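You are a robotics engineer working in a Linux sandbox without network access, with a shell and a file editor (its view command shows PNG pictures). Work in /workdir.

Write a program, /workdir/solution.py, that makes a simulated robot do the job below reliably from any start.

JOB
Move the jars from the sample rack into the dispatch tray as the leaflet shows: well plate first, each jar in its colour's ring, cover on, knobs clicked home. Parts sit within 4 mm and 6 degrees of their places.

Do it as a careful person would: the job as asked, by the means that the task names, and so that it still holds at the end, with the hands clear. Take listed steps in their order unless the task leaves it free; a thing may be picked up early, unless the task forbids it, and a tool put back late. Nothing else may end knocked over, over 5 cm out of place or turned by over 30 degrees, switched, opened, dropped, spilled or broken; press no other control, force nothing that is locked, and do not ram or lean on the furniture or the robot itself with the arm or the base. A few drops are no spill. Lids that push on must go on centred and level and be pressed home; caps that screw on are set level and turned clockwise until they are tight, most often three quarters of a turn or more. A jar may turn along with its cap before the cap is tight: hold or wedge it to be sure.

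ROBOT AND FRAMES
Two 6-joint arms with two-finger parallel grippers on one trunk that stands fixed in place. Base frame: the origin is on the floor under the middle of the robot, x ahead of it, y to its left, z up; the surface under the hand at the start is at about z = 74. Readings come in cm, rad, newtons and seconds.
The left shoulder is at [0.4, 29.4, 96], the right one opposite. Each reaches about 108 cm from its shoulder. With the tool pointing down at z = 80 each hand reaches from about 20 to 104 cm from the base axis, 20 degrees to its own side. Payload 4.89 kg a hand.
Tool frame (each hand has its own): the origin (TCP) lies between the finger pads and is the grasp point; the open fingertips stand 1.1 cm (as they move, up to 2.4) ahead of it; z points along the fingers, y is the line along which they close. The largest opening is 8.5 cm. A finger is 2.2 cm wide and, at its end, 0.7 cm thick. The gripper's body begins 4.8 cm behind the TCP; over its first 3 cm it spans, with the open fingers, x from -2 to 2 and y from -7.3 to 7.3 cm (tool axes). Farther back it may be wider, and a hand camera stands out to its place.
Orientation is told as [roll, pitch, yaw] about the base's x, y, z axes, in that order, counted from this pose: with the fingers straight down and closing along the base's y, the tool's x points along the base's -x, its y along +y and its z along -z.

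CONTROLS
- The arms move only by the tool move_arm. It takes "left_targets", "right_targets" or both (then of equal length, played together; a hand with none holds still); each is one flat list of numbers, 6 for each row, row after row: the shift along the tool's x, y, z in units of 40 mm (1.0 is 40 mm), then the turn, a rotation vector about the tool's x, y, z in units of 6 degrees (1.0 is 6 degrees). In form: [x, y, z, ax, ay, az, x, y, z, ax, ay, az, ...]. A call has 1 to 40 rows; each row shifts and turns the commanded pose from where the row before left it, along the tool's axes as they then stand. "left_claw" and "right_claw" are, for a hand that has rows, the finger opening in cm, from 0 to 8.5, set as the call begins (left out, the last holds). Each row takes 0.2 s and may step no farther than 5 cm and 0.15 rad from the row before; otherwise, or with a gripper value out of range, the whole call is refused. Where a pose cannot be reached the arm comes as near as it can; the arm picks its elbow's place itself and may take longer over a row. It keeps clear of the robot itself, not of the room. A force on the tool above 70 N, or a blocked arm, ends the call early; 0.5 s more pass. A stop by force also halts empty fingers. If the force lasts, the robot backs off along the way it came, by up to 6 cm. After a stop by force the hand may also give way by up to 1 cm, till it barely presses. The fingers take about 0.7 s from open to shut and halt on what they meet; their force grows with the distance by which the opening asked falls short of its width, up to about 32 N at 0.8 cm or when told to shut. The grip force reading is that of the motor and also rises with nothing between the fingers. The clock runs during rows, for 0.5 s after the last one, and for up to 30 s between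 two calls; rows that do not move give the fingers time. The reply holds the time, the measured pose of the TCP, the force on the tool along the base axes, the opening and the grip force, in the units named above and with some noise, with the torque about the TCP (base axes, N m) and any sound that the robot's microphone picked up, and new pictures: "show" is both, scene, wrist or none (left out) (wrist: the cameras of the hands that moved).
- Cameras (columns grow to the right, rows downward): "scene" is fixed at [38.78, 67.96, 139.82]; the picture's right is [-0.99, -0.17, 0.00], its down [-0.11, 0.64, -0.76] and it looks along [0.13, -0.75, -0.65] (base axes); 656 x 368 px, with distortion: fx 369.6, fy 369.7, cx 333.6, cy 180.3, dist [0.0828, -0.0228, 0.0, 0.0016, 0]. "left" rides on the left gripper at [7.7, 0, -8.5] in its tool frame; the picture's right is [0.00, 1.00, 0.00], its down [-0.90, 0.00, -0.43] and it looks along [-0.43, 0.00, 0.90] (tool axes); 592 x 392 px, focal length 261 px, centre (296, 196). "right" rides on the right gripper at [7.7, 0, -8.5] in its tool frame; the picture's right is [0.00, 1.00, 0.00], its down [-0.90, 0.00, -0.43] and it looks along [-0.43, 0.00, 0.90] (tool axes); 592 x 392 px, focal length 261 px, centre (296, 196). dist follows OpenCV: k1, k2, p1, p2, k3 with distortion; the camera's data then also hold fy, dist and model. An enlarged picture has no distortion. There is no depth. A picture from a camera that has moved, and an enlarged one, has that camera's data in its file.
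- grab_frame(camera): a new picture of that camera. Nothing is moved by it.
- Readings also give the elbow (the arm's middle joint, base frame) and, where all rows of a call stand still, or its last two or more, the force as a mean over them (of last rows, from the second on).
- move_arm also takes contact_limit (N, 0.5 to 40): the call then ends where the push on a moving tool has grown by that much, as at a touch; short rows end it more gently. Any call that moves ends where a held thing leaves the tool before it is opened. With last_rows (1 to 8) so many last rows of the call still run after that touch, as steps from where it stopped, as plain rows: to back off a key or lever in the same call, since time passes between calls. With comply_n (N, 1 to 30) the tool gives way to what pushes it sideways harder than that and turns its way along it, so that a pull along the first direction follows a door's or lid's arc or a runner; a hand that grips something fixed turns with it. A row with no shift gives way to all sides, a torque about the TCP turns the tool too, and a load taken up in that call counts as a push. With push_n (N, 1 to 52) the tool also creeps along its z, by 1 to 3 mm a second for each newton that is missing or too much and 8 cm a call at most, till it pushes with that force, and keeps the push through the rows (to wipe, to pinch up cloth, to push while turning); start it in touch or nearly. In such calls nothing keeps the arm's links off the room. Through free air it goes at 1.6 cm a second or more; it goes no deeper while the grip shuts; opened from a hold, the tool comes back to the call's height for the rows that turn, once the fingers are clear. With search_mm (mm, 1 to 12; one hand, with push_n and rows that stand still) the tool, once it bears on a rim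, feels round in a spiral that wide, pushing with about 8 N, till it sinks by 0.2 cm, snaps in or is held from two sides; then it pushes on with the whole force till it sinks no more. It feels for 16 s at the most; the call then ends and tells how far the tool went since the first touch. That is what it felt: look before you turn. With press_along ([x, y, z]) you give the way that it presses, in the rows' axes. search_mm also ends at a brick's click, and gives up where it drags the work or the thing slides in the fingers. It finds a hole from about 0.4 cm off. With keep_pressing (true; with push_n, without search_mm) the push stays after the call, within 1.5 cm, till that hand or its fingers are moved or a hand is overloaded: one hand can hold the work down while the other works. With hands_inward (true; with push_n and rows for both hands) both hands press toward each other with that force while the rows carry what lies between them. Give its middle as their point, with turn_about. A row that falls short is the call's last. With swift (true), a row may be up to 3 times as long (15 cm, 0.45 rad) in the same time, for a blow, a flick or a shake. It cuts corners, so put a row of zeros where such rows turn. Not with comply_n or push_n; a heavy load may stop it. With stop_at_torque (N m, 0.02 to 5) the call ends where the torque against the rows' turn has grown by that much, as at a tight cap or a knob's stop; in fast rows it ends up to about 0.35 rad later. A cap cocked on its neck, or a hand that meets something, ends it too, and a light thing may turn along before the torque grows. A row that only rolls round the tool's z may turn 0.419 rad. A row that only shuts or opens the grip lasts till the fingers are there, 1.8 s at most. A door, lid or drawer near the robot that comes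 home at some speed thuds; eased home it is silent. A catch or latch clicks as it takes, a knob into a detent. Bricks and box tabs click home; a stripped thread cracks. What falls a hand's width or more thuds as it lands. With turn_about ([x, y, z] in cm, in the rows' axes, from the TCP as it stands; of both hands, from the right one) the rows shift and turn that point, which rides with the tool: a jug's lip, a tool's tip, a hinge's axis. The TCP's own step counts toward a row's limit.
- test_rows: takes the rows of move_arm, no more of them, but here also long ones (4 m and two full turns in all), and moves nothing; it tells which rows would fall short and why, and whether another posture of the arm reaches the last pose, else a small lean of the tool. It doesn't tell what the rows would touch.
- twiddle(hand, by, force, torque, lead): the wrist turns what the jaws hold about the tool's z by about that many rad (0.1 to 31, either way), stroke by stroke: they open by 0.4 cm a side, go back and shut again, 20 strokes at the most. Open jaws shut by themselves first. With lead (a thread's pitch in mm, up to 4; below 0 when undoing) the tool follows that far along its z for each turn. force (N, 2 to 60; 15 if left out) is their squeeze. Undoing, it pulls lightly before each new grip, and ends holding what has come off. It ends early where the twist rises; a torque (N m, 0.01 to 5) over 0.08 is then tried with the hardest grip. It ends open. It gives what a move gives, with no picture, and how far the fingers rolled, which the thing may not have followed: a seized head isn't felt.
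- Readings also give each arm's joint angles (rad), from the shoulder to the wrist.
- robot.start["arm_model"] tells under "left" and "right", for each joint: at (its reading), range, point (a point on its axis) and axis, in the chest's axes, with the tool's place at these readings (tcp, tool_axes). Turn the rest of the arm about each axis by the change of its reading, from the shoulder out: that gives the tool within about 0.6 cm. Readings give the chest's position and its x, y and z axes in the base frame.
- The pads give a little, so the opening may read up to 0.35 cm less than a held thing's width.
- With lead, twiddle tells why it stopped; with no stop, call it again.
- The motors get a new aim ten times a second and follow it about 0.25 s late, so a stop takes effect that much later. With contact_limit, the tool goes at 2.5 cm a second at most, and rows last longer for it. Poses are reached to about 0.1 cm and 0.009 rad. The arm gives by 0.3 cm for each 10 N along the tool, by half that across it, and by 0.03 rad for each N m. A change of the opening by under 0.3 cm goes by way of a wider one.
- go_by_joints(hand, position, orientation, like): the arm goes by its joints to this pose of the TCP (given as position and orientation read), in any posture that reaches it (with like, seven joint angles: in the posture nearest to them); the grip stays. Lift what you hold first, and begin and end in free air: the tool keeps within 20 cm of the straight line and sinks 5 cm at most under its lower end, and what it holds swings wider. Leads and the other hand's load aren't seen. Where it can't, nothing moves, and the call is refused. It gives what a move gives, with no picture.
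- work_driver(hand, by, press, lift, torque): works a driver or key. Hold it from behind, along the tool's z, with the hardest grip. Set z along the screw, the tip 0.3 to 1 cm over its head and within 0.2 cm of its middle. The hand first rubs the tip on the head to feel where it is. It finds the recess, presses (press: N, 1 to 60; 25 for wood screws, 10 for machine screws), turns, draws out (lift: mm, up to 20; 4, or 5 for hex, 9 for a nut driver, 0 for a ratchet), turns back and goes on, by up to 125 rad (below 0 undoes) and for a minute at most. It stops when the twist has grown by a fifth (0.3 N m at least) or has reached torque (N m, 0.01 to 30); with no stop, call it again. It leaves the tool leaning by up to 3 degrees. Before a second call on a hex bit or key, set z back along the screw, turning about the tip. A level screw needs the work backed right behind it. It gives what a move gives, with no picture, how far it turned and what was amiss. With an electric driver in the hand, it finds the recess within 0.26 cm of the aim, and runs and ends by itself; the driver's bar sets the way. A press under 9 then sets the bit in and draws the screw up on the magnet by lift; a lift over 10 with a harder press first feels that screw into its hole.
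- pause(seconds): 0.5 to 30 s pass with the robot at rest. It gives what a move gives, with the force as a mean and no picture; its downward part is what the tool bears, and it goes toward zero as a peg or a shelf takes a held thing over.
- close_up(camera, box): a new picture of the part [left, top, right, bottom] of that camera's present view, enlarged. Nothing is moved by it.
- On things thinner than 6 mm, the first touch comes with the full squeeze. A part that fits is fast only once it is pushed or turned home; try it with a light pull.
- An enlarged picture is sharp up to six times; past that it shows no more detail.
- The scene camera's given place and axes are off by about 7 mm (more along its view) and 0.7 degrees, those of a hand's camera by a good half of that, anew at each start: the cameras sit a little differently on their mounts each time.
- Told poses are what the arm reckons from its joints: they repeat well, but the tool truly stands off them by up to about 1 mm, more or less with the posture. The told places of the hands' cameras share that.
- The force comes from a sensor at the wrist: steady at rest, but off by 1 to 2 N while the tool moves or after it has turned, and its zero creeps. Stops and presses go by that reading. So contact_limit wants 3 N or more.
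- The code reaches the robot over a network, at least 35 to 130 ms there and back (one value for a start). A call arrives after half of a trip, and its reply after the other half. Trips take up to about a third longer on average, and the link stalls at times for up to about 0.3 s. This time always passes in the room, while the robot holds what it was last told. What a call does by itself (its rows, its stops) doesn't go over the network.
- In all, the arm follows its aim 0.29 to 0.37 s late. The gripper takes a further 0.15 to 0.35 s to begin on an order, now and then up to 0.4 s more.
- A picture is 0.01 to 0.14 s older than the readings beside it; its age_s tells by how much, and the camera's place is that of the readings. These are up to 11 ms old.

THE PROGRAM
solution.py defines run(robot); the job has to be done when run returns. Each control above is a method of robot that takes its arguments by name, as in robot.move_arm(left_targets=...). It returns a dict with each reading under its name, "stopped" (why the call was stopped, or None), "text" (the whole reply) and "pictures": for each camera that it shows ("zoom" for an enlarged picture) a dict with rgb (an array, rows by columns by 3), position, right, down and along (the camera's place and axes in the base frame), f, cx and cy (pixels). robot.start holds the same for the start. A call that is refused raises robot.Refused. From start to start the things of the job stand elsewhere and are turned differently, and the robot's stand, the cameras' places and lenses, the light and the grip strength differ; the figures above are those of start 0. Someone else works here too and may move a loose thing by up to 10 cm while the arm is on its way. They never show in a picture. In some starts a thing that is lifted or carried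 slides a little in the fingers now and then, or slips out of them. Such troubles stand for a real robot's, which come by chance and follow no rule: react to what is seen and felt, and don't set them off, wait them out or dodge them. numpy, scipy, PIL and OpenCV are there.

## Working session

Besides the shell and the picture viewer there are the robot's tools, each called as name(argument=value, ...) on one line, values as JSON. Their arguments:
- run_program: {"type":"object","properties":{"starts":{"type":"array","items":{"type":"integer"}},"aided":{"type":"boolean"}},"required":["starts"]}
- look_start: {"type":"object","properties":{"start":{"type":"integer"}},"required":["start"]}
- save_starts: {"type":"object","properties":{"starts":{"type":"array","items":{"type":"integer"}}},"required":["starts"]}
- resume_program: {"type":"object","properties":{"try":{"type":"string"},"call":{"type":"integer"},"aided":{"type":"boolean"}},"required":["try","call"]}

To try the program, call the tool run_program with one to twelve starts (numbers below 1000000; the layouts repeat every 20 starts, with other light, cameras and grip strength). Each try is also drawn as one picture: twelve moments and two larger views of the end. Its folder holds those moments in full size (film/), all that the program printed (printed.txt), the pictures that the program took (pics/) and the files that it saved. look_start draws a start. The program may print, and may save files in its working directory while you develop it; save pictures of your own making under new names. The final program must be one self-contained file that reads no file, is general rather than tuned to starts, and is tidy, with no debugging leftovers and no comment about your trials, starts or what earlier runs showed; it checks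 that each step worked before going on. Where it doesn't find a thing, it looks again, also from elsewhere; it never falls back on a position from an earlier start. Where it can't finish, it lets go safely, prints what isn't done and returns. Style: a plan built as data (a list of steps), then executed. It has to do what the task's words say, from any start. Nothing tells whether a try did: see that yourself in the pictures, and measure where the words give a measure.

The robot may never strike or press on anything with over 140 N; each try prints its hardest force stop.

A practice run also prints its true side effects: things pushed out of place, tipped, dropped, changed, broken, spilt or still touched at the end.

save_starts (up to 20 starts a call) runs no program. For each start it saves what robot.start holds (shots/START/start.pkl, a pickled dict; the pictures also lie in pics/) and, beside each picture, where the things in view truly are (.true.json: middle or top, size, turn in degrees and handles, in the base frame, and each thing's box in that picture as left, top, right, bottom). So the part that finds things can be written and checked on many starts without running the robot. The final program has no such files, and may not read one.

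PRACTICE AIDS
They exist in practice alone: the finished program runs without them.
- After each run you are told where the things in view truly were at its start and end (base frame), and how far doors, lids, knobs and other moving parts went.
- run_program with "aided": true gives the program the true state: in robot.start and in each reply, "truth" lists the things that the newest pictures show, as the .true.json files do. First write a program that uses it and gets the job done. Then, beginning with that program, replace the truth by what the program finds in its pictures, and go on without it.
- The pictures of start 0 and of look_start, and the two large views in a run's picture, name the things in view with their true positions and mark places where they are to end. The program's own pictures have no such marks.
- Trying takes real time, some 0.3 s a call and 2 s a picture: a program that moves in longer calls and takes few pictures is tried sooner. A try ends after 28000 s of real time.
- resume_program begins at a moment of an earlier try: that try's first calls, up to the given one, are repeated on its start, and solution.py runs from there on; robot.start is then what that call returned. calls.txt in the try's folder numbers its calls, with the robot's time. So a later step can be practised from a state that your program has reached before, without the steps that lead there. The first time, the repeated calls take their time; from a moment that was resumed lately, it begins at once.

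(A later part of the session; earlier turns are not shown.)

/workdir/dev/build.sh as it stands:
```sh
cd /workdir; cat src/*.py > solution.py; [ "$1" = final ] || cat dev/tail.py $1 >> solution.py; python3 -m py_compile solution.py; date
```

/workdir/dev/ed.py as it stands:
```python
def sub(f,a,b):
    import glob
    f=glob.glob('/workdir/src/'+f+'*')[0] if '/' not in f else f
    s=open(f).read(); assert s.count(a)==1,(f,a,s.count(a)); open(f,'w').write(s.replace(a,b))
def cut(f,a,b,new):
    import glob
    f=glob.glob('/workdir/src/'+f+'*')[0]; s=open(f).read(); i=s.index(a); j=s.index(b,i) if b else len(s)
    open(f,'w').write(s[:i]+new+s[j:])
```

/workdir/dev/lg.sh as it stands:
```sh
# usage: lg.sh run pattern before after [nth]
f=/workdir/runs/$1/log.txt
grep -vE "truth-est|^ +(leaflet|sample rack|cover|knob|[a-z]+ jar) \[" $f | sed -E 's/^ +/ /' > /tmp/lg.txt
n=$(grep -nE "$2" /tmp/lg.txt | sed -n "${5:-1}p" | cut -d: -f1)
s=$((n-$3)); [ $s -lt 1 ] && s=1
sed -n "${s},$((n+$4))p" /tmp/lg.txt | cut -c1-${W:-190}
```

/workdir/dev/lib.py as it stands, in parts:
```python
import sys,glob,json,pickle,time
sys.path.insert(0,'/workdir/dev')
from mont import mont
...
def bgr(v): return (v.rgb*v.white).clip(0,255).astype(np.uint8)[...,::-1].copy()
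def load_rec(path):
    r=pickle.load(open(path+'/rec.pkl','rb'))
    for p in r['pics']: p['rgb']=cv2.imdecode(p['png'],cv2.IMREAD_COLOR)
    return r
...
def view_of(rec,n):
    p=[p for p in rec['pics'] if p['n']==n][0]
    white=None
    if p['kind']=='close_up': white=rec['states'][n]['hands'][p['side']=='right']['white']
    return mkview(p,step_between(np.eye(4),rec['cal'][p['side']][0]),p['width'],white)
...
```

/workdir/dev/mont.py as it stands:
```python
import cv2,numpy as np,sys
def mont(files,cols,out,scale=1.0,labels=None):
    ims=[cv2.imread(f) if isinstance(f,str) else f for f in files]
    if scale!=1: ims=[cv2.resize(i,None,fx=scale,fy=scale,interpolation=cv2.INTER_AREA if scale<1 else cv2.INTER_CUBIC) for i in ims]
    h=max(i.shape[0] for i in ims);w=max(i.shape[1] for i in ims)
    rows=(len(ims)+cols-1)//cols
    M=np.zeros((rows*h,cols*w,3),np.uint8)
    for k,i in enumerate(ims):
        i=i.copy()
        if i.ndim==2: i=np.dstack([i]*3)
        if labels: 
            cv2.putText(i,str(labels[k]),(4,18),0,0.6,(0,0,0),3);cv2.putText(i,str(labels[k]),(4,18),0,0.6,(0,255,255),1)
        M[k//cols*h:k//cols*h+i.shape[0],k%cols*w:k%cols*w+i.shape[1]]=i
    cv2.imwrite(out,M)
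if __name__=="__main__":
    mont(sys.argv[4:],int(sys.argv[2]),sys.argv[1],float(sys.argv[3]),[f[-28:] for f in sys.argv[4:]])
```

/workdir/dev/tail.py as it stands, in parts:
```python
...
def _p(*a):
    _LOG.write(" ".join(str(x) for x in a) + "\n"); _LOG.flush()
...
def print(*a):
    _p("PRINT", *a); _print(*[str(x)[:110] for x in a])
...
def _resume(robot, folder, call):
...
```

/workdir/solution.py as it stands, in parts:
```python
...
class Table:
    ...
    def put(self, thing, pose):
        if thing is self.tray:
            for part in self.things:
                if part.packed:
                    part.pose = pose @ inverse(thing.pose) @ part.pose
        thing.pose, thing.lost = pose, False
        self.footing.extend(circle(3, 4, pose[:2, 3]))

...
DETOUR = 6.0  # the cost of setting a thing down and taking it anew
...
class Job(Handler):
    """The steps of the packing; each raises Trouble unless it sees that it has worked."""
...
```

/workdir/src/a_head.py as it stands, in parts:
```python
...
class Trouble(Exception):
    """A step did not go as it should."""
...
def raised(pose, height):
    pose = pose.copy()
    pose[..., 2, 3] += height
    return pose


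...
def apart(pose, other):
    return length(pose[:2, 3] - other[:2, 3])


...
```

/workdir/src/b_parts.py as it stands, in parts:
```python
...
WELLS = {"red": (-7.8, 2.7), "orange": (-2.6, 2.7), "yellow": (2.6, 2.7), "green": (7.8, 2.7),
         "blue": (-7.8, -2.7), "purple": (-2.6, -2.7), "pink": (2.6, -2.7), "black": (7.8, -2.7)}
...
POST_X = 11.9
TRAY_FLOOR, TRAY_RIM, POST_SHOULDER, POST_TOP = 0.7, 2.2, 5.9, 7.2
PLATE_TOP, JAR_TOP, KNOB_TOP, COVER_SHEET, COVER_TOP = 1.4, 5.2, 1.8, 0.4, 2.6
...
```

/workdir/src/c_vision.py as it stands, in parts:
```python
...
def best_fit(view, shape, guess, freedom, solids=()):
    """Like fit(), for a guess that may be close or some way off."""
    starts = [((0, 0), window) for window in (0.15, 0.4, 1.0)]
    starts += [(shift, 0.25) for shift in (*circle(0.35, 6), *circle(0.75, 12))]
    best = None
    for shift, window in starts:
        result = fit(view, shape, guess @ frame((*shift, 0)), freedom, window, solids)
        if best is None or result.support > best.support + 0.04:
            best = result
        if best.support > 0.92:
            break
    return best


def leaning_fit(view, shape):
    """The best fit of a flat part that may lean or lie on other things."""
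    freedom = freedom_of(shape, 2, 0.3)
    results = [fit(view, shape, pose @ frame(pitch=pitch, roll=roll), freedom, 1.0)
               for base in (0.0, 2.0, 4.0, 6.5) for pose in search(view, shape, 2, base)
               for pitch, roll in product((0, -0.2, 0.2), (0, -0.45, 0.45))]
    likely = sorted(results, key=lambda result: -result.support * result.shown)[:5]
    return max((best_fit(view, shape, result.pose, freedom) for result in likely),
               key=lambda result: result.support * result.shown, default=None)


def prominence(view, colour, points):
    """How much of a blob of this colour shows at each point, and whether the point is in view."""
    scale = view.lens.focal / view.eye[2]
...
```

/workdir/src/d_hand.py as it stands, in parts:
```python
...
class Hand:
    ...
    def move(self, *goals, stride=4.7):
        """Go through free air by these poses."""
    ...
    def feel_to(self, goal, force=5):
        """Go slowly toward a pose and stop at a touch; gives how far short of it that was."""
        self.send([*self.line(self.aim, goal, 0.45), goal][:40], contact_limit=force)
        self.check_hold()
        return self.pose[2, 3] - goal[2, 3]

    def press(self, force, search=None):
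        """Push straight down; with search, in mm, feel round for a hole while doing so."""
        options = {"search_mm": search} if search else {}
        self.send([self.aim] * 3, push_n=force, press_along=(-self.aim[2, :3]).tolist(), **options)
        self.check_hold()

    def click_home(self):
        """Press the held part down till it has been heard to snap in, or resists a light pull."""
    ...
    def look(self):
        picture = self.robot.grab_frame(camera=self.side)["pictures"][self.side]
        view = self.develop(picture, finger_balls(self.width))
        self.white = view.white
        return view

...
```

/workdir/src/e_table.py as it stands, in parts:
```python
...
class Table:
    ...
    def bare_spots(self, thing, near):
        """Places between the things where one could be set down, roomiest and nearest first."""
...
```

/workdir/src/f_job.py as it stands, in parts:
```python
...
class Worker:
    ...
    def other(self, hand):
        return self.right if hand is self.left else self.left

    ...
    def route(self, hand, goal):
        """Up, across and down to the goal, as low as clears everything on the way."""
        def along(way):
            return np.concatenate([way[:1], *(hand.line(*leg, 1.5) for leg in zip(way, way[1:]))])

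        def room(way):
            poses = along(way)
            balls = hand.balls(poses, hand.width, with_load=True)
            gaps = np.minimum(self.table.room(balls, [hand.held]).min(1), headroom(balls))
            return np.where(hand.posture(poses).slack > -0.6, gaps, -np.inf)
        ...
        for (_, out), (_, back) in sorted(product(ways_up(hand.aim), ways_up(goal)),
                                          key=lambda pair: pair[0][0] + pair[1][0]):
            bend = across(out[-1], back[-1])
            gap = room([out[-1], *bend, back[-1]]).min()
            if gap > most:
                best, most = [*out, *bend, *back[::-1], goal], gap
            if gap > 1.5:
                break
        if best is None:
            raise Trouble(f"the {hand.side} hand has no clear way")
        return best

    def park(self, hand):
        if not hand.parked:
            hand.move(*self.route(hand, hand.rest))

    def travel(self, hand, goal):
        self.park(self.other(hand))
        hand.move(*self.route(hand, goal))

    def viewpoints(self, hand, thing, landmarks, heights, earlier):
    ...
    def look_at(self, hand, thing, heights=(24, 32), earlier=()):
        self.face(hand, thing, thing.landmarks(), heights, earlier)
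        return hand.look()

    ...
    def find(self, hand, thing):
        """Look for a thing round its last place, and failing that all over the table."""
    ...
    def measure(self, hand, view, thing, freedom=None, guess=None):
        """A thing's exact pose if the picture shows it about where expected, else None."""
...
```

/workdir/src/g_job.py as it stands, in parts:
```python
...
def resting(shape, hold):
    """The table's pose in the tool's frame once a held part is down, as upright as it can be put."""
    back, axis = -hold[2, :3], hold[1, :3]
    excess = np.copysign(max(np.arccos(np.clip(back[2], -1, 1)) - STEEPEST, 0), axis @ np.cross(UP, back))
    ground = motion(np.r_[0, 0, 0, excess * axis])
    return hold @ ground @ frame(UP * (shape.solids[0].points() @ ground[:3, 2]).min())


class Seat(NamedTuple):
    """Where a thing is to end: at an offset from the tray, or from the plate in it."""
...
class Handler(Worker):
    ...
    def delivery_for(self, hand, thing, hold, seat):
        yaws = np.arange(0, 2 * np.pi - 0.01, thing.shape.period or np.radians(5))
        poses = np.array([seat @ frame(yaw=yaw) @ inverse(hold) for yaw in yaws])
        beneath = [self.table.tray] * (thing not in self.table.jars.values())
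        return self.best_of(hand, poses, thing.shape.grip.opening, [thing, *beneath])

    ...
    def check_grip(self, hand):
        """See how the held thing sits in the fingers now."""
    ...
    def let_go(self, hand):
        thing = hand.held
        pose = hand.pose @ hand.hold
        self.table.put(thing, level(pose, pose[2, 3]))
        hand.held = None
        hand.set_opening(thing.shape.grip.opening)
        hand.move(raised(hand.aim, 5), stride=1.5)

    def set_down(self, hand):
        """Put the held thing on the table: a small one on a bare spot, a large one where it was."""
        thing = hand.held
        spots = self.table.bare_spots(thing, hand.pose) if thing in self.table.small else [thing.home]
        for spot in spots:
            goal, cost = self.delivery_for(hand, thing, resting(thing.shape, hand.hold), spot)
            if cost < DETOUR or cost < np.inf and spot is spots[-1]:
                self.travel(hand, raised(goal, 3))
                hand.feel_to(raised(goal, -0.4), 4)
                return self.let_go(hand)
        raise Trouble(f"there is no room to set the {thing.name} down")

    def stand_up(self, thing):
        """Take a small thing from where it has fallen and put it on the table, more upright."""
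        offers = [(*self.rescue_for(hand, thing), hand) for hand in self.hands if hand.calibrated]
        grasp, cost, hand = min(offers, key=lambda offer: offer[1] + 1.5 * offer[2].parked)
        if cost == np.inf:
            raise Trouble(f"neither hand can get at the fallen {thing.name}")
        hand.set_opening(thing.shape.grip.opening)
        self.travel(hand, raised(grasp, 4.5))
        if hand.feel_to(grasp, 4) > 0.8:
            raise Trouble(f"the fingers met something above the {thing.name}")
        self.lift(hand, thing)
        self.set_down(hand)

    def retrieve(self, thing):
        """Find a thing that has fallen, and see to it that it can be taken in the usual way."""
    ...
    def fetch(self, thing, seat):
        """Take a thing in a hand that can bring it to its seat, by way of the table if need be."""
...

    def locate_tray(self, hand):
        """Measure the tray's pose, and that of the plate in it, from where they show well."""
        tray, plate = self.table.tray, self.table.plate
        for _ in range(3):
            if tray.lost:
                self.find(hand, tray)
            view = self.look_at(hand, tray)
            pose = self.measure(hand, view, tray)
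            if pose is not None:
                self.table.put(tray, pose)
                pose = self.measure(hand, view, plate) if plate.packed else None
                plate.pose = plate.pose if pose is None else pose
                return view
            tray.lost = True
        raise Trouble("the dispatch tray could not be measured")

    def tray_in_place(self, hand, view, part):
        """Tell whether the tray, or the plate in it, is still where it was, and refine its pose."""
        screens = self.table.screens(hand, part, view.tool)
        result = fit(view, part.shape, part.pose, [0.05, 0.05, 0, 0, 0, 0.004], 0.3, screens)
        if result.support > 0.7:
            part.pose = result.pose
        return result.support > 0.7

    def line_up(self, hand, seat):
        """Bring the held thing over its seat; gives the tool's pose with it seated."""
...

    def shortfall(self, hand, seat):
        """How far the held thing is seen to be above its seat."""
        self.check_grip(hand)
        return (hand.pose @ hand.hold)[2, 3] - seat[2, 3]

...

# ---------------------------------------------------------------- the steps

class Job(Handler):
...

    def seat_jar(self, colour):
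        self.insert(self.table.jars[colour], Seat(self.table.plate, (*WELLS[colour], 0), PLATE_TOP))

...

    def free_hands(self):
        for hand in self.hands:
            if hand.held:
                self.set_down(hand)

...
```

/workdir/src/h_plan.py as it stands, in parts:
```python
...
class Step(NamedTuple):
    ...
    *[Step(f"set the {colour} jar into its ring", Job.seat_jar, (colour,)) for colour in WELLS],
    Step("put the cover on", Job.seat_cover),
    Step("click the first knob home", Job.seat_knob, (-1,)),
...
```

```bash
cd /workdir && cat > /tmp/e1.py <<'EOF'
import sys; sys.path.insert(0,'/workdir/dev')
from ed import *
# route returns None when there is no way
sub('f_','''        """Up, across and down to the goal, as low as clears everything on the way."""''','''        """Up, across and down to the goal, as low as clears everything; None if nothing does."""''')
sub('f_','''        if best is None:
            raise Trouble(f"the {hand.side} hand has no clear way")
        return best

    def park(self, hand):
        if not hand.parked:
            hand.move(*self.route(hand, hand.rest))

    def travel(self, hand, goal):
        self.park(self.other(hand))
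        hand.move(*self.route(hand, goal))
''','''        return best

    def go(self, hand, goal):
        way = self.route(hand, goal)
        if way is None:
            raise Trouble(f"the {hand.side} hand has no clear way")
        hand.move(*way)

    def park(self, hand):
        if not hand.parked:
            self.go(hand, hand.rest)

    def travel(self, hand, goal):
        self.park(self.other(hand))
        self.go(hand, goal)
''')
cut('g_','    def set_down(self, hand):','    def stand_up(','''    def set_down(self, hand):
        """Put the held thing on the table: a small one on a bare spot, a large one where it was.

        With no way to such a place, it is let down onto whatever lies beneath it.
        """
        thing = hand.held
        spots = self.table.bare_spots(thing, hand.pose) if thing in self.table.small else [thing.home]
        for spot in spots:
            goal, cost = self.delivery_for(hand, thing, resting(thing.shape, hand.hold), spot)
            if cost < (np.inf if spot is spots[-1] else DETOUR) and self.route(hand, raised(goal, 3)):
                self.travel(hand, raised(goal, 3))
                break
        else:
            goal, thing.fallen = raised(hand.aim, -(hand.aim @ hand.hold)[2, 3]), True
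        hand.feel_to(raised(goal, -0.4), 4)
        self.let_go(hand)

''')
cut('g_','    def locate_tray(self, hand):','    def tray_in_place(','''    def locate_tray(self, hand, earlier=()):
        """Measure the tray's pose, and that of the plate in it, from where they show well."""
        tray, plate, views = self.table.tray, self.table.plate, list(earlier)
        for _ in range(3):
            if tray.lost:
                self.find(hand, tray)
            views.append(self.look_at(hand, tray, earlier=views))
            pose = self.measure(hand, views[-1], tray)
            if pose is not None:
                self.table.put(tray, pose)
                pose = self.measure(hand, views[-1], plate) if plate.packed else None
                plate.pose = plate.pose if pose is None else pose
                return views[-1]
            tray.lost = True
        raise Trouble("the dispatch tray could not be measured")

''')
cut('g_','    def shortfall(self, hand, seat):','# ---------------------------------------------------------------- the steps','''    def is_home(self, hand, seat):
        """Whether the held thing has snapped into its seat or is seen to be right down in it."""
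        if not hand.snapped:
            self.check_grip(hand)
        return hand.snapped or (hand.pose @ hand.hold)[2, 3] - seat.pose[2, 3] < 0.28

    def insert(self, thing, seat):
        """Take a thing and let it down into its seat."""
        hand = self.fetch(thing, seat)
        goal = self.line_up(hand, seat)
        hand.move(raised(goal, hand.pose[2, 3] - goal[2, 3]), raised(goal, seat.entry + 0.6), stride=2)
        if hand.feel_to(raised(goal, -0.3), 6) > 0.45 or not self.is_home(hand, seat):
            hand.press(8, search=4)
            if not self.is_home(hand, seat):
                raise Trouble(f"the {thing.name} did not go home")
        if thing in self.table.knobs:
            hand.click_home()
            thing.packed = True
        self.let_go(hand)
        if not thing.packed:
            self.confirm(hand, thing, seat,
                         hand.look() if thing in self.table.small else self.locate_tray(hand))

    def confirm(self, hand, thing, seat, view):
        """Make sure, from other sides if this view does not show it, that a thing is in its seat."""
        views = [view]
        for attempt in range(3):
            if attempt:
                views.append(self.locate_tray(hand, views))
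            pose = self.measure(hand, views[-1], thing, guess=seat.pose)
            if (pose is not None and self.tray_in_place(hand, views[-1], seat.base)
                    and apart(pose, seat.pose) < 0.35):
                thing.pose, thing.packed = pose, True
                return
        thing.packed, thing.fallen = False, True
        raise Trouble(f"the {thing.name} is not seen in its place")


''')
EOF
python3 /tmp/e1.py; grep -n "snap" runs/01[2-6]*/log.txt | cut -c1-260 | head -20
```

```text
runs/015_start8/log.txt:189:  #263 t515.8 left 3 {'push_n': 8, 'search_mm': 3} [52.68, 31.25, 83.17] [0.005, 0.0, 1.478] F [0.7, 0.1, 0.6] w 2.15 43.0 STOP stopped in row 3 (left hand): it sank and bears again, or is held from two sides ['the left tool went si
runs/015_start8/log.txt:197:heard: snap
runs/015_start8/log.txt:298:  #290 t549.2 left 3 {'push_n': 8, 'search_mm': 3} [52.74, 7.36, 83.17] [0.004, 0.007, 1.476] F [1.7, -1.2, -1.4] w 2.15 43.6 STOP stopped in row 3 (left hand): it sank and bears again, or is held from two sides ['the left tool went
runs/015_start8/log.txt:316:heard: snap
```

```bash
cd /workdir && W=230 bash dev/lg.sh 015_start8 "click the first knob" 0 75
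```

```text
== click the first knob home
> fetch (knob)
 < grasp_for (left,knob) -> ([30.23 3.46 2.73 | r0.0 p0.0 y-30.0],0.01)
 < grasp_for (right,knob) -> ([30.23 3.46 2.73 | r0.0 p0.0 y95.0],0.03)
 > pick (left,knob)
 #238 t478.3 left 2 {'left_claw': 3.6} [54.37, 19.29, 91.54] [0.0, -0.004, -0.009] F [-0.1, -0.1, -1.1] w 3.6 0.1  
 > approach (left,knob)
 < grasp_for (left,knob) -> ([30.23 3.46 2.73 | r0.0 p0.0 y-30.0],0.01)
 #239 t482.0 left 13  [30.25, 3.45, 83.53] [0.0, 0.005, -0.518] F [0.9, -1.4, -0.6] w 3.6 0.0  
 TRUE press knob [38.4, 20.7, 74.9] yaw 95.0 tilt 0 in tool 
 > take_stock ((view#240),(knob))
 < take_stock  -> (knob)
 bestfit view#241 Fit([30.34 3.40 0.11 | r0.0 p0.0 y0.0] sup 1.00 shown 1.00 doubt 0.057) moved [-0.038  0.025  0.11   0.     0.     0.   ]
 < grasp_for (left,knob) -> ([30.34 3.40 2.84 | r0.0 p0.0 y-30.0],0.01)
 #242 t484.6 left 6  [30.33, 3.37, 78.82] [-0.004, -0.002, -0.527] F [0.3, -2.0, -0.6] w 3.6 0.1  
 TRUE press knob [30.2, -2.6, 74.9] yaw 136.0 tilt 0 in tool [-2.88 -5.21  3.95]
 < approach  -> [30.34 3.40 2.84 | r0.0 p0.0 y-30.0]
 #243 t486.5 left 6 {'contact_limit': 5} [30.34, 3.4, 76.82] [-0.004, -0.002, -0.527] F [-0.3, 0.2, 0.0] w 3.6 0.0  
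 #244 t488.1 left 2 {'left_claw': 1.0000000000000002} [30.33, 3.4, 76.82] [-0.004, -0.002, -0.527] F [-0.3, 0.3, 0.1] w 0.99 0.1  
 ! pick the fingers did not close on the knob
! fetch the fingers did not close on the knob
PRINT While trying to click the first knob home: the fingers did not close on the knob.
> fetch (knob)
 < grasp_for (left,knob) -> ([30.34 3.40 2.84 | r0.0 p0.0 y-30.0],0.01)
 < grasp_for (right,knob) -> ([30.34 3.40 2.84 | r0.0 p-0.0 y95.0],0.03)
 > pick (left,knob)
 #245 t490.4 left 2 {'left_claw': 3.6} [30.33, 3.4, 76.82] [-0.004, -0.002, -0.527] F [-0.3, 0.5, -0.1] w 3.6 0.0  
 > approach (left,knob)
 < grasp_for (left,knob) -> ([30.34 3.40 2.84 | r0.0 p0.0 y-30.0],0.01)
 #246 t492.6 left 5  [30.3, 3.39, 83.47] [-0.004, -0.002, -0.527] F [0.1, 0.2, -0.8] w 3.6 0.0  
 > take_stock ((view#247),(knob))
 < take_stock  -> (knob)
 bestfit view#248 Fit([30.23 -2.70 0.13 | r-0.0 p0.0 y-0.0] sup 0.88 shown 0.90 doubt 0.096) moved [-0.033  0.069  0.131 -0.     0.    -0.   ]
 < grasp_for (left,knob) -> ([30.23 -2.70 2.86 | r-0.0 p0.0 y-35.0],0.01)
 < grasp_for (left,knob) -> ([30.23 -2.70 2.86 | r-0.0 p0.0 y-35.0],0.01)
 #249 t495.3 left 5  [30.24, -2.68, 83.44] [0.0, 0.002, -0.606] F [0.2, 0.0, -0.8] w 3.6 0.1  
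 > take_stock ((view#250),(knob))
 < take_stock  -> (knob)
 bestfit view#251 Fit([30.24 -2.74 0.10 | r0.0 p0.0 y0.0] sup 1.00 shown 1.00 doubt 0.057) moved [-0.037  0.032  0.104  0.     0.     0.   ]
 < grasp_for (left,knob) -> ([30.24 -2.74 2.83 | r0.0 p0.0 y-35.0],0.01)
 #252 t498.1 left 6  [30.22, -2.72, 78.81] [0.0, 0.002, -0.606] F [0.0, -0.3, -0.3] w 3.6 0.0  
 < approach  -> [30.24 -2.74 2.83 | r0.0 p0.0 y-35.0]
 #253 t500.0 left 6 {'contact_limit': 5} [30.25, -2.7, 76.88] [0.0, 0.002, -0.614] F [0.4, 0.2, 0.2] w 3.6 0.1  
 #254 t501.6 left 2 {'left_claw': 1.0000000000000002} [30.25, -2.7, 76.89] [0.0, 0.002, -0.614] F [0.2, -0.1, 0.5] w 2.15 43.4  
 TRUE press knob [30.2, -2.7, 74.9] yaw 136.0 tilt 0 in tool [ 0.04 -0.03  1.99]
 #255 t503.3 left 5  [30.25, -2.73, 79.31] [0.0, 0.002, -0.614] F [0.3, -0.1, -0.9] w 2.15 43.2  
 TRUE press knob [30.2, -2.7, 77.3] yaw 136.0 tilt 0 in tool [ 0.05 -0.    2.01]
 > check_grip (left)
 bestfit view#256 Fit([30.21 -2.80 2.51 | r-0.1 p0.0 y-0.0] sup 0.86 shown 0.90 doubt 0.062) moved [-0.051 -0.06  -0.014 -0.001  0.    -0.   ]
 hold [ 0.162 -0.003  2.75 ] [ 0.001 -0.001 -1.   ] width 2.15
< fetch  -> left
> line_up (left)
 #257 t510.8 left 33  [52.7, 31.13, 86.0] [-0.003, 0.002, 1.47] F [-0.5, 7.9, 2.3] w 2.15 43.3  
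 TRUE press knob [52.7, 31.0, 84.0] yaw -105.0 tilt 1 in tool [ 0.13 -0.01  2.  ]
 TRUE leaflet [86.3, 21.0, 87.3] yaw -85.0 tilt 0 in tool [  6.7  -34.45  -1.18]
 TRUE press knob [38.4, 20.7, 74.9] yaw 95.0 tilt 0 in tool 
 fit view#258 Fit([52.61 19.12 -0.00 | r0.0 p0.0 y-90.4] sup 0.91 shown 0.50 doubt 0.028) moved [-0.025  0.004  0.     0.     0.     0.   ]
 > check_grip (left)
 bestfit view#259 Fit([52.76 30.83 9.21 | r-0.1 p0.1 y119.4] sup 0.86 shown 0.90 doubt 0.063) moved [-0.146  0.009 -0.036 -0.001 -0.     0.   ]
 hold [ 0.166 -0.002  2.744] [ 0.003  0.    -1.   ] width 2.15
< line_up  -> [52.72 31.19 9.04 | r0.0 p0.2 y84.5]
 #260 t512.2 left 2  [52.68, 31.2, 84.73] [-0.002, 0.002, 1.478] F [-0.3, 7.4, 2.6] w 2.15 42.9  
 TRUE press knob [52.7, 31.1, 82.8] yaw -104.0 tilt 1 in tool [ 0.09 -0.03  1.93]
 #261 t513.6 left 5 {'contact_limit': 4} [52.69, 31.22, 83.93] [0.0, 0.002, 1.478] F [-1.0, 1.3, -1.4] w 2.15 43.3 STOP stopped in row 4 (left hand): the force on the tool changed by as much as was asked 
 TRUE press knob [52.7, 31.1, 82.0] yaw -104.0 tilt 0 in tool [ 0.11 -0.02  1.93]
> shortfall (left,[52.70 31.02 6.30 | r0.0 p0.0 y-90.4])
 > check_grip (left)
 TRUE press knob [52.7, 31.1, 82.0] yaw -104.0 tilt 1 in tool 
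 bestfit view#262 Fit([52.74 30.89 7.12 | r-0.1 p-0.0 y119.8] sup 0.84 shown 0.90 doubt 0.064) moved [-0.168  0.017 -0.062 -0.001  0.     0.   ]
 hold [ 0.17  -0.003  2.74 ] [ 0.003  0.001 -1.   ] width 2.15
< shortfall  -> 0.89
PRINT short 0.8864487531836609 0.8905979301261979
 #263 t515.8 left 3 {'push_n': 8, 'search_mm': 3} [52.68, 31.25, 83.17] [0.005, 0.0, 1.478] F [0.7, 0.1, 0.6] w 2.15 43.0 STOP stopped in row 3 (left hand): it sank and bears again, or is held from two sides ['the left tool went s
 TRUE yellow powder jar [55.3, 16.7, 77.3] yaw 41.0 tilt 0 in tool [14.24 -3.99  5.85]
 TRUE pink powder jar [49.8, 16.7, 77.3] yaw 133.0 tilt 0 in tool [14.75  1.49  5.88]
 TRUE press knob [52.7, 31.2, 81.2] yaw -104.0 tilt 0 in tool [ 0.05 -0.03  1.97]
```

```bash
cd /workdir && cat > /tmp/e2.py <<'EOF'
import sys; sys.path.insert(0,'/workdir/dev')
from ed import *
cut('g_','    def seat_jar(self, colour):','    def free_hands(','''    def well(self, colour):
        return Seat(self.table.plate, (*WELLS[colour], 0), PLATE_TOP)

    def seat_jar(self, colour):
        self.insert(self.table.jars[colour], self.well(colour))

    def check_jars(self):
        for colour, jar in self.table.jars.items():
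            if not jar.packed:
                self.seat_jar(colour)
        view = self.locate_tray(self.left)
        for colour, jar in self.table.jars.items():
            self.confirm(self.left, jar, self.well(colour), view)

    def seat_cover(self):
        self.locate_tray(self.left)
        seat = Seat(self.table.tray, (0, 0, POST_SHOULDER), POST_TOP - POST_SHOULDER)
        self.insert(self.table.cover, seat)

    def seat_knob(self, end):
        height, knobs = POST_SHOULDER + COVER_SHEET, self.table.knobs
        seat = Seat(self.table.tray, (end * POST_X, 0, height), POST_TOP - height)
        if not any(knob.packed and apart(knob.pose, seat.pose) < 2 for knob in knobs):
            self.insert(next(knob for knob in knobs if not knob.packed), seat)

''')
sub('h_','''    Step("put the cover on"''','''    Step("see every jar in its ring", Job.check_jars),
    Step("put the cover on"''')
EOF
python3 /tmp/e2.py
cat > dev/x3.py <<'EOF'
def _run(robot):
    job = _resume(robot, "018_start20", 170); T = job.table; J = T.jars
    for t in [J[c] for c in "red pink black green yellow".split()] + T.knobs:
        t.lost = t.fallen = True
    for t in [J[c] for c in "red green pink black yellow".split()] + T.knobs:
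        _p("== retrieve", t.name)
        try:
            job.free_hands(); job.retrieve(t)
        except Trouble as e: print(t.name, e)
EOF
bash dev/build.sh dev/x3.py; tail -3 runs/018_start20/calls.txt | cut -c1-200
```

```text
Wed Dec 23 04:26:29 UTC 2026
168 333.8 s grab_frame
169 336.6 s move_arm
170 336.7 s grab_frame
```

resume_program(try="018_start20", call=170, aided=true)

```text
start 20: the program ran to its end; ended at 1129 s after 351 calls; force stops 0; side effects: none; picture: runs/019_start20/film.png
truly, at the start (base frame, cm): dispatch tray middle [43.9, 3.9, 77.6], turned 126.0 degrees; well plate middle [54.2, 27.4, 74.7], turned 1.0 degrees; red powder jar middle [83.5, -29.1, 76.6], turned -131.0 degrees; orange powder jar middle [63.8, -23.4, 77.0], turned -120.0 degrees; yellow powder jar middle [69.8, -18.5, 77.0], turned -5.0 degrees; green powder jar middle [52.8, -22.3, 77.0], turned -166.0 degrees; blue powder jar middle [69.2, -24.0, 77.0], turned -97.0 degrees; purple powder jar middle [64.3, -17.9, 77.0], turned -28.0 degrees; pink powder jar middle [79.9, -18.8, 76.6], turned -42.0 degrees; black powder jar middle [37.7, -31.8, 76.6], turned -91.0 degrees; jar cover middle [66.5, 2.3, 75.3], turned -86.0 degrees; press knob middle [77.1, -30.7, 74.9], turned 59.0 degrees; press knob middle [29.3, -18.5, 74.9], turned 54.0 degrees; teal t-shirt middle [56.9, -43.6, 78.6], its own corners (two of the hem, then the upper outer ends) [[66.7, -47.9, 74.2], [63.5, -46.0, 74.1], [66.6, -39.6, 77.1], [66.5, -41.0, 74.4]], the middle of its top edge [51.0, -41.4, 81.9], 12% lying open; leaflet middle [85.7, 10.0, 87.3], turned -89.0 degrees; sample rack middle [61.3, -20.4, 74.8], turned -6.0 degrees
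truly, at the end (base frame, cm): dispatch tray middle [43.9, 3.9, 77.6], turned 126.0 degrees; well plate middle [44.0, 3.8, 75.4], turned 126.0 degrees; red powder jar middle [85.9, -25.4, 76.6], turned -96.0 degrees; orange powder jar middle [63.5, -23.3, 77.0], turned -120.0 degrees; yellow powder jar middle [68.8, -19.1, 77.0], turned -55.0 degrees; green powder jar middle [40.6, -25.7, 75.7], turned 173.0 degrees; blue powder jar middle [69.0, -24.0, 77.0], turned -96.0 degrees; purple powder jar middle [64.1, -17.8, 77.0], turned -28.0 degrees; pink powder jar middle [40.1, -16.2, 76.6], turned 102.0 degrees; black powder jar middle [48.4, 3.8, 77.6], turned -40.0 degrees; jar cover middle [66.5, 2.3, 75.3], turned -86.0 degrees; press knob middle [53.7, -16.9, 75.4], turned 84.0 degrees; press knob middle [30.5, -10.4, 75.0], turned -131.0 degrees; sample rack middle [61.1, -20.3, 74.8], turned -6.0 degrees; teal t-shirt middle [56.7, -43.6, 78.3], its own corners (two of the hem, then the upper outer ends) [[66.8, -47.9, 74.2], [63.5, -46.0, 74.1], [66.5, -39.5, 77.2], [66.5, -41.0, 74.4]], the middle of its top edge [50.0, -41.2, 81.0], 13% lying open; leaflet middle [85.7, 10.0, 87.3], turned -89.0 degrees
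red jar not found: red jar
green jar neither hand can get at the fallen green jar
pink jar not found: pink jar
black jar not found: black jar
yellow jar neither hand can get at the fallen yellow jar
knob the knob could not be stood up
knob neither hand can get at the fallen knob
cpu 90 s, 153 pictures
```

```bash
cd /workdir; grep -E "==|attitude|rescue_for|PRINT|> stand_up|> set_down|> let_go" runs/019_start20/log.txt | sed -E 's/^ +/ /' | cut -c1-220
```

```text
== retrieve red jar
 attitude (view#178,view#180,view#182,view#184) [ 58.946 -18.027   3.6  ] -> middle [ 56.897 -10.306   6.495] axis [-0.492 -0.782 -0.381] lean 112 share 0.44
 attitude (view#186,view#188,view#190,view#192) [ 85.442 -25.162   4.9  ] -> middle [ 86.241 -25.739   2.787] axis [-0.132  0.123  0.984] lean 10 share 0.58
 attitude (view#194,view#196,view#198,view#200) [ 86.735 -26.459   1.   ] -> middle [ 87.123 -25.808   3.615] axis [ 0.94  -0.332 -0.076] lean 94 share 0.60
 attitude (view#220,view#222,view#224,view#226) [ 52.483 -16.73    2.3  ] -> middle [ 51.404 -16.3     0.765] axis [-0.918  0.354 -0.179] lean 100 share 0.49
 attitude (view#228,view#230,view#232,view#234) [ 30.51  -10.243   1.65 ] -> middle [ 30.679 -10.506  -1.406] axis [0.004 0.05  0.999] lean 3 share 0.51
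 attitude (view#236,view#238,view#240,view#242) [ 86.088 -25.811   1.   ] -> middle [ 86.451 -25.63    2.723] axis [-0.218  0.075  0.973] lean 13 share 0.65
PRINT red jar not found: red jar
== retrieve green jar
 attitude (view#250,view#252,view#254,view#256) [ 40.204 -27.108   2.95 ] -> middle [ 40.192 -28.102   1.24 ] axis [-0.149 -0.951 -0.271] lean 106 share 0.74
 > stand_up (green jar)
 < rescue_for (left,green jar) -> ([40.10 -30.03 1.44 | r-15.5 p0.6 y-94.6],inf)
 < rescue_for (right,green jar) -> ([40.10 -30.03 1.44 | r-15.5 p0.6 y-94.6],inf)
PRINT green jar neither hand can get at the fallen green jar
== retrieve pink jar
 attitude (view#264,view#266,view#268,view#270) [ 57.653 -17.378   2.95 ] -> middle [ 56.67  -16.487   3.141] axis [-0.868  0.495 -0.024] lean 91 share 0.74
 > stand_up (pink jar)
 < rescue_for (left,pink jar) -> ([54.44 -15.19 4.68 | r-1.0 p-20.0 y-29.4],1.54)
 < rescue_for (right,pink jar) -> ([54.19 -15.04 4.60 | r1.1 p30.0 y150.8],1.57)
 > set_down (right)
 > let_go (right)
 attitude (view#288,view#290,view#292,view#294) [ 40.204 -16.081   5.55 ] -> middle [ 40.135 -16.205   2.705] axis [ 0.019 -0.012  1.   ] lean 1 share 0.67
 attitude (view#296,view#298,view#300,view#302) [ 39.558 -16.73    1.65 ] -> middle [ 40.072 -16.294   2.625] axis [0.034 0.032 0.999] lean 3 share 0.68
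 attitude (view#322,view#324,view#326,view#328) [ 40.204 -16.081   5.55 ] -> middle [ 40.14  -16.188   2.735] axis [ 0.019 -0.011  1.   ] lean 1 share 0.67
 attitude (view#330,view#332,view#334,view#336) [ 40.85 -16.73   1.65] -> middle [ 40.187 -16.204   2.714] axis [-0.01   0.001  1.   ] lean 1 share 0.68
PRINT pink jar not found: pink jar
== retrieve black jar
 attitude (view#344,view#346,view#348,view#350) [47.959  4.027  2.95 ] -> middle [48.335  3.72   3.597] axis [0.792 0.59  0.159] lean 81 share 0.69
 attitude (view#352,view#354,view#356,view#358) [65.408  0.135  2.95 ] -> middle [66.467 -0.106 -0.462] axis [-0.166 -0.72  -0.674] lean 132 share 0.60
 attitude (view#360,view#362,view#364,view#366) [67.347  4.676  1.   ] -> middle [67.069  4.769  0.298] axis [ 0.313  0.791 -0.525] lean 122 share 0.62
 attitude (view#386,view#388,view#390,view#392) [47.959  2.73   2.95 ] -> middle [48.324  3.668  3.188] axis [0.78  0.603 0.169] lean 80 share 0.70
 attitude (view#394,view#396,view#398,view#400) [65.408  2.081  4.25 ] -> middle [65.625  2.267  0.22 ] axis [-0.786  0.485 -0.383] lean 113 share 0.62
 attitude (view#402,view#404,view#406,view#408) [ 57.653 -27.757   6.2  ] -> middle [ 52.211 -33.779   7.079] axis [-0.743  0.668 -0.042] lean 92 share 0.42
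PRINT black jar not found: black jar
== retrieve yellow jar
 attitude (view#416,view#418,view#420,view#422) [ 69.932 -18.027   2.95 ] -> middle [ 68.881 -18.997   2.788] axis [-0.718 -0.606  0.343] lean 70 share 0.80
 > stand_up (yellow jar)
 < rescue_for (left,yellow jar) -> ([67.42 -20.18 4.24 | r2.9 p-0.0 y-138.8],inf)
 < rescue_for (right,yellow jar) -> ([67.42 -20.18 4.24 | r2.9 p-0.0 y-138.8],inf)
PRINT yellow jar neither hand can get at the fallen yellow jar
== retrieve knob
 attitude (view#430,view#432,view#434,view#436) [ 30.51  -10.243   1.   ] -> middle [ 30.578 -10.396   0.854] axis [ 0.69  -0.715  0.111] lean 84 share 0.87
 > stand_up (knob)
 < rescue_for (left,knob) -> ([31.65 -11.42 2.70 | r-2.3 p30.0 y-47.4],0.10)
 < rescue_for (right,knob) -> ([31.65 -11.42 2.70 | r-2.3 p30.0 y-47.4],0.21)
 > set_down (right)
 > let_go (right)
 attitude (view#452,view#454,view#456,view#458) [ 30.51  -10.243   1.   ] -> middle [ 30.593 -10.432   0.901] axis [ 0.697 -0.698  0.166] lean 80 share 0.86
 > stand_up (knob)
 < rescue_for (left,knob) -> ([31.47 -11.26 2.80 | r-1.2 p20.0 y-45.6],0.02)
 < rescue_for (right,knob) -> ([31.47 -11.26 2.80 | r-1.2 p20.0 y-45.6],0.13)
 > set_down (right)
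 > let_go (right)
 attitude (view#473,view#475,view#477,view#479) [ 30.51  -10.243   1.   ] -> middle [ 30.676 -10.311   0.871] axis [ 0.731 -0.667  0.146] lean 82 share 0.87
 > stand_up (knob)
 < rescue_for (left,knob) -> ([31.71 -11.35 2.73 | r2.6 p30.0 y-40.7],0.13)
 < rescue_for (right,knob) -> ([31.52 -11.18 2.76 | r2.4 p20.0 y-41.2],0.23)
 > set_down (right)
 > let_go (right)
 attitude (view#494,view#496,view#498,view#500) [ 30.51  -10.243   1.   ] -> middle [ 30.532 -10.443   0.916] axis [ 0.706 -0.698  0.117] lean 83 share 0.87
 > stand_up (knob)
 < rescue_for (left,knob) -> ([31.60 -11.46 2.77 | r-1.3 p30.0 y-45.4],0.06)
 < rescue_for (right,knob) -> ([31.60 -11.46 2.77 | r-1.3 p30.0 y-45.4],0.16)
 > set_down (right)
 > let_go (right)
PRINT knob the knob could not be stood up
== retrieve knob
 attitude (view#515,view#517,view#519,view#521) [ 53.776 -16.73    2.3  ] -> middle [ 53.697 -16.889   1.34 ] axis [-0.963  0.178  0.201] lean 78 share 0.87
 > stand_up (knob)
 < rescue_for (left,knob) -> ([53.04 -17.16 2.99 | r-14.2 p-0.4 y166.7],inf)
 < rescue_for (right,knob) -> ([53.04 -17.16 2.99 | r-14.2 p-0.4 y166.7],inf)
PRINT knob neither hand can get at the fallen knob
```

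```bash
cd /workdir && cat > dev/r1.py <<'EOF'
from lib import *
rec=load_rec('/workdir/runs/019_start20')
groups=[186,250,264,344,416]
ims=[bgr(view_of(rec,g+2*k)) for g in groups for k in range(4)]
mont(ims,4,'/workdir/view/a.png',0.75,[g+2*k for g in groups for k in range(4)])
p=[p for p in rec['pics'] if p['n']==250][0]
for x in p['truth']: print(x)
EOF
cd dev && python3 r1.py | cut -c1-300
```

```text
{'name': 'dispatch tray', 'centre': [43.9, 3.9, 77.6], 'size': [26.8, 13.0, 7.2], 'yaw': 126.0, 'tilt': 0, 'foot_top_z': [74.0, 81.2]}
{'name': 'well plate', 'centre': [44.0, 3.8, 75.4], 'size': [25.8, 12.0, 1.4], 'yaw': 126.0, 'tilt': 0, 'foot_top_z': [74.7, 76.1]}
{'name': 'red powder jar', 'centre': [85.9, -25.4, 76.6], 'size': [3.6, 3.6, 5.2], 'yaw': -96.0, 'tilt': 0, 'foot_top_z': [74.0, 79.2]}
{'name': 'orange powder jar', 'centre': [63.8, -23.4, 77.0], 'size': [3.6, 3.6, 5.2], 'yaw': -120.0, 'tilt': 0, 'foot_top_z': [74.4, 79.6]}
{'name': 'yellow powder jar', 'centre': [69.0, -19.2, 77.0], 'size': [3.6, 3.6, 5.2], 'yaw': -55.0, 'tilt': 65, 'foot_top_z': [74.0, 80.0]}
{'name': 'green powder jar', 'centre': [40.6, -25.7, 75.7], 'size': [3.6, 3.6, 5.2], 'yaw': 173.0, 'tilt': 88, 'foot_top_z': [73.2, 78.3]}
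{'name': 'purple powder jar', 'centre': [64.3, -17.9, 77.0], 'size': [3.6, 3.6, 5.2], 'yaw': -28.0, 'tilt': 0, 'foot_top_z': [74.4, 79.6]}
{'name': 'pink powder jar', 'centre': [56.5, -16.4, 77.2], 'size': [3.6, 3.6, 5.2], 'yaw': -118.0, 'tilt': 87, 'foot_top_z': [74.9, 79.5]}
{'name': 'black powder jar', 'centre': [48.4, 3.8, 77.6], 'size': [3.6, 3.6, 5.2], 'yaw': -40.0, 'tilt': 79, 'foot_top_z': [74.6, 80.6]}
{'name': 'jar cover', 'centre': [66.5, 2.3, 75.3], 'size': [25.8, 9.6, 2.6], 'yaw': -86.0, 'tilt': 0, 'foot_top_z': [74.0, 76.6]}
{'name': 'press knob', 'centre': [52.3, -16.6, 76.3], 'size': [2.2, 2.2, 1.8], 'yaw': 52.0, 'tilt': 163, 'foot_top_z': [75.0, 77.6]}
{'name': 'press knob', 'centre': [30.5, -10.4, 75.0], 'size': [2.2, 2.2, 1.8], 'yaw': -132.0, 'tilt': 81, 'foot_top_z': [73.4, 76.6]}
{'name': 'sample rack', 'centre': [61.3, -20.4, 74.8], 'size': [22.5, 11.5, 1.6], 'yaw': -6.0, 'tilt': 0, 'foot_top_z': [74.0, 75.5]}
{'name': 'teal t-shirt', 'centre': [56.7, -43.6, 78.3], 'corners': [[47.7, -52.3, 80.0], [66.4, -53.8, 75.5], [64.9, -34.1, 74.4], [52.6, -31.0, 75.8]], 'top_z': 86.1, 'own_corners': [[66.8, -47.9, 74.2], [63.5, -46.0, 74.1], [66.5, -39.5, 77.2], [66.5, -41.0, 74.4]], 'lies_open': 0.13, 'neck': [50.
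```

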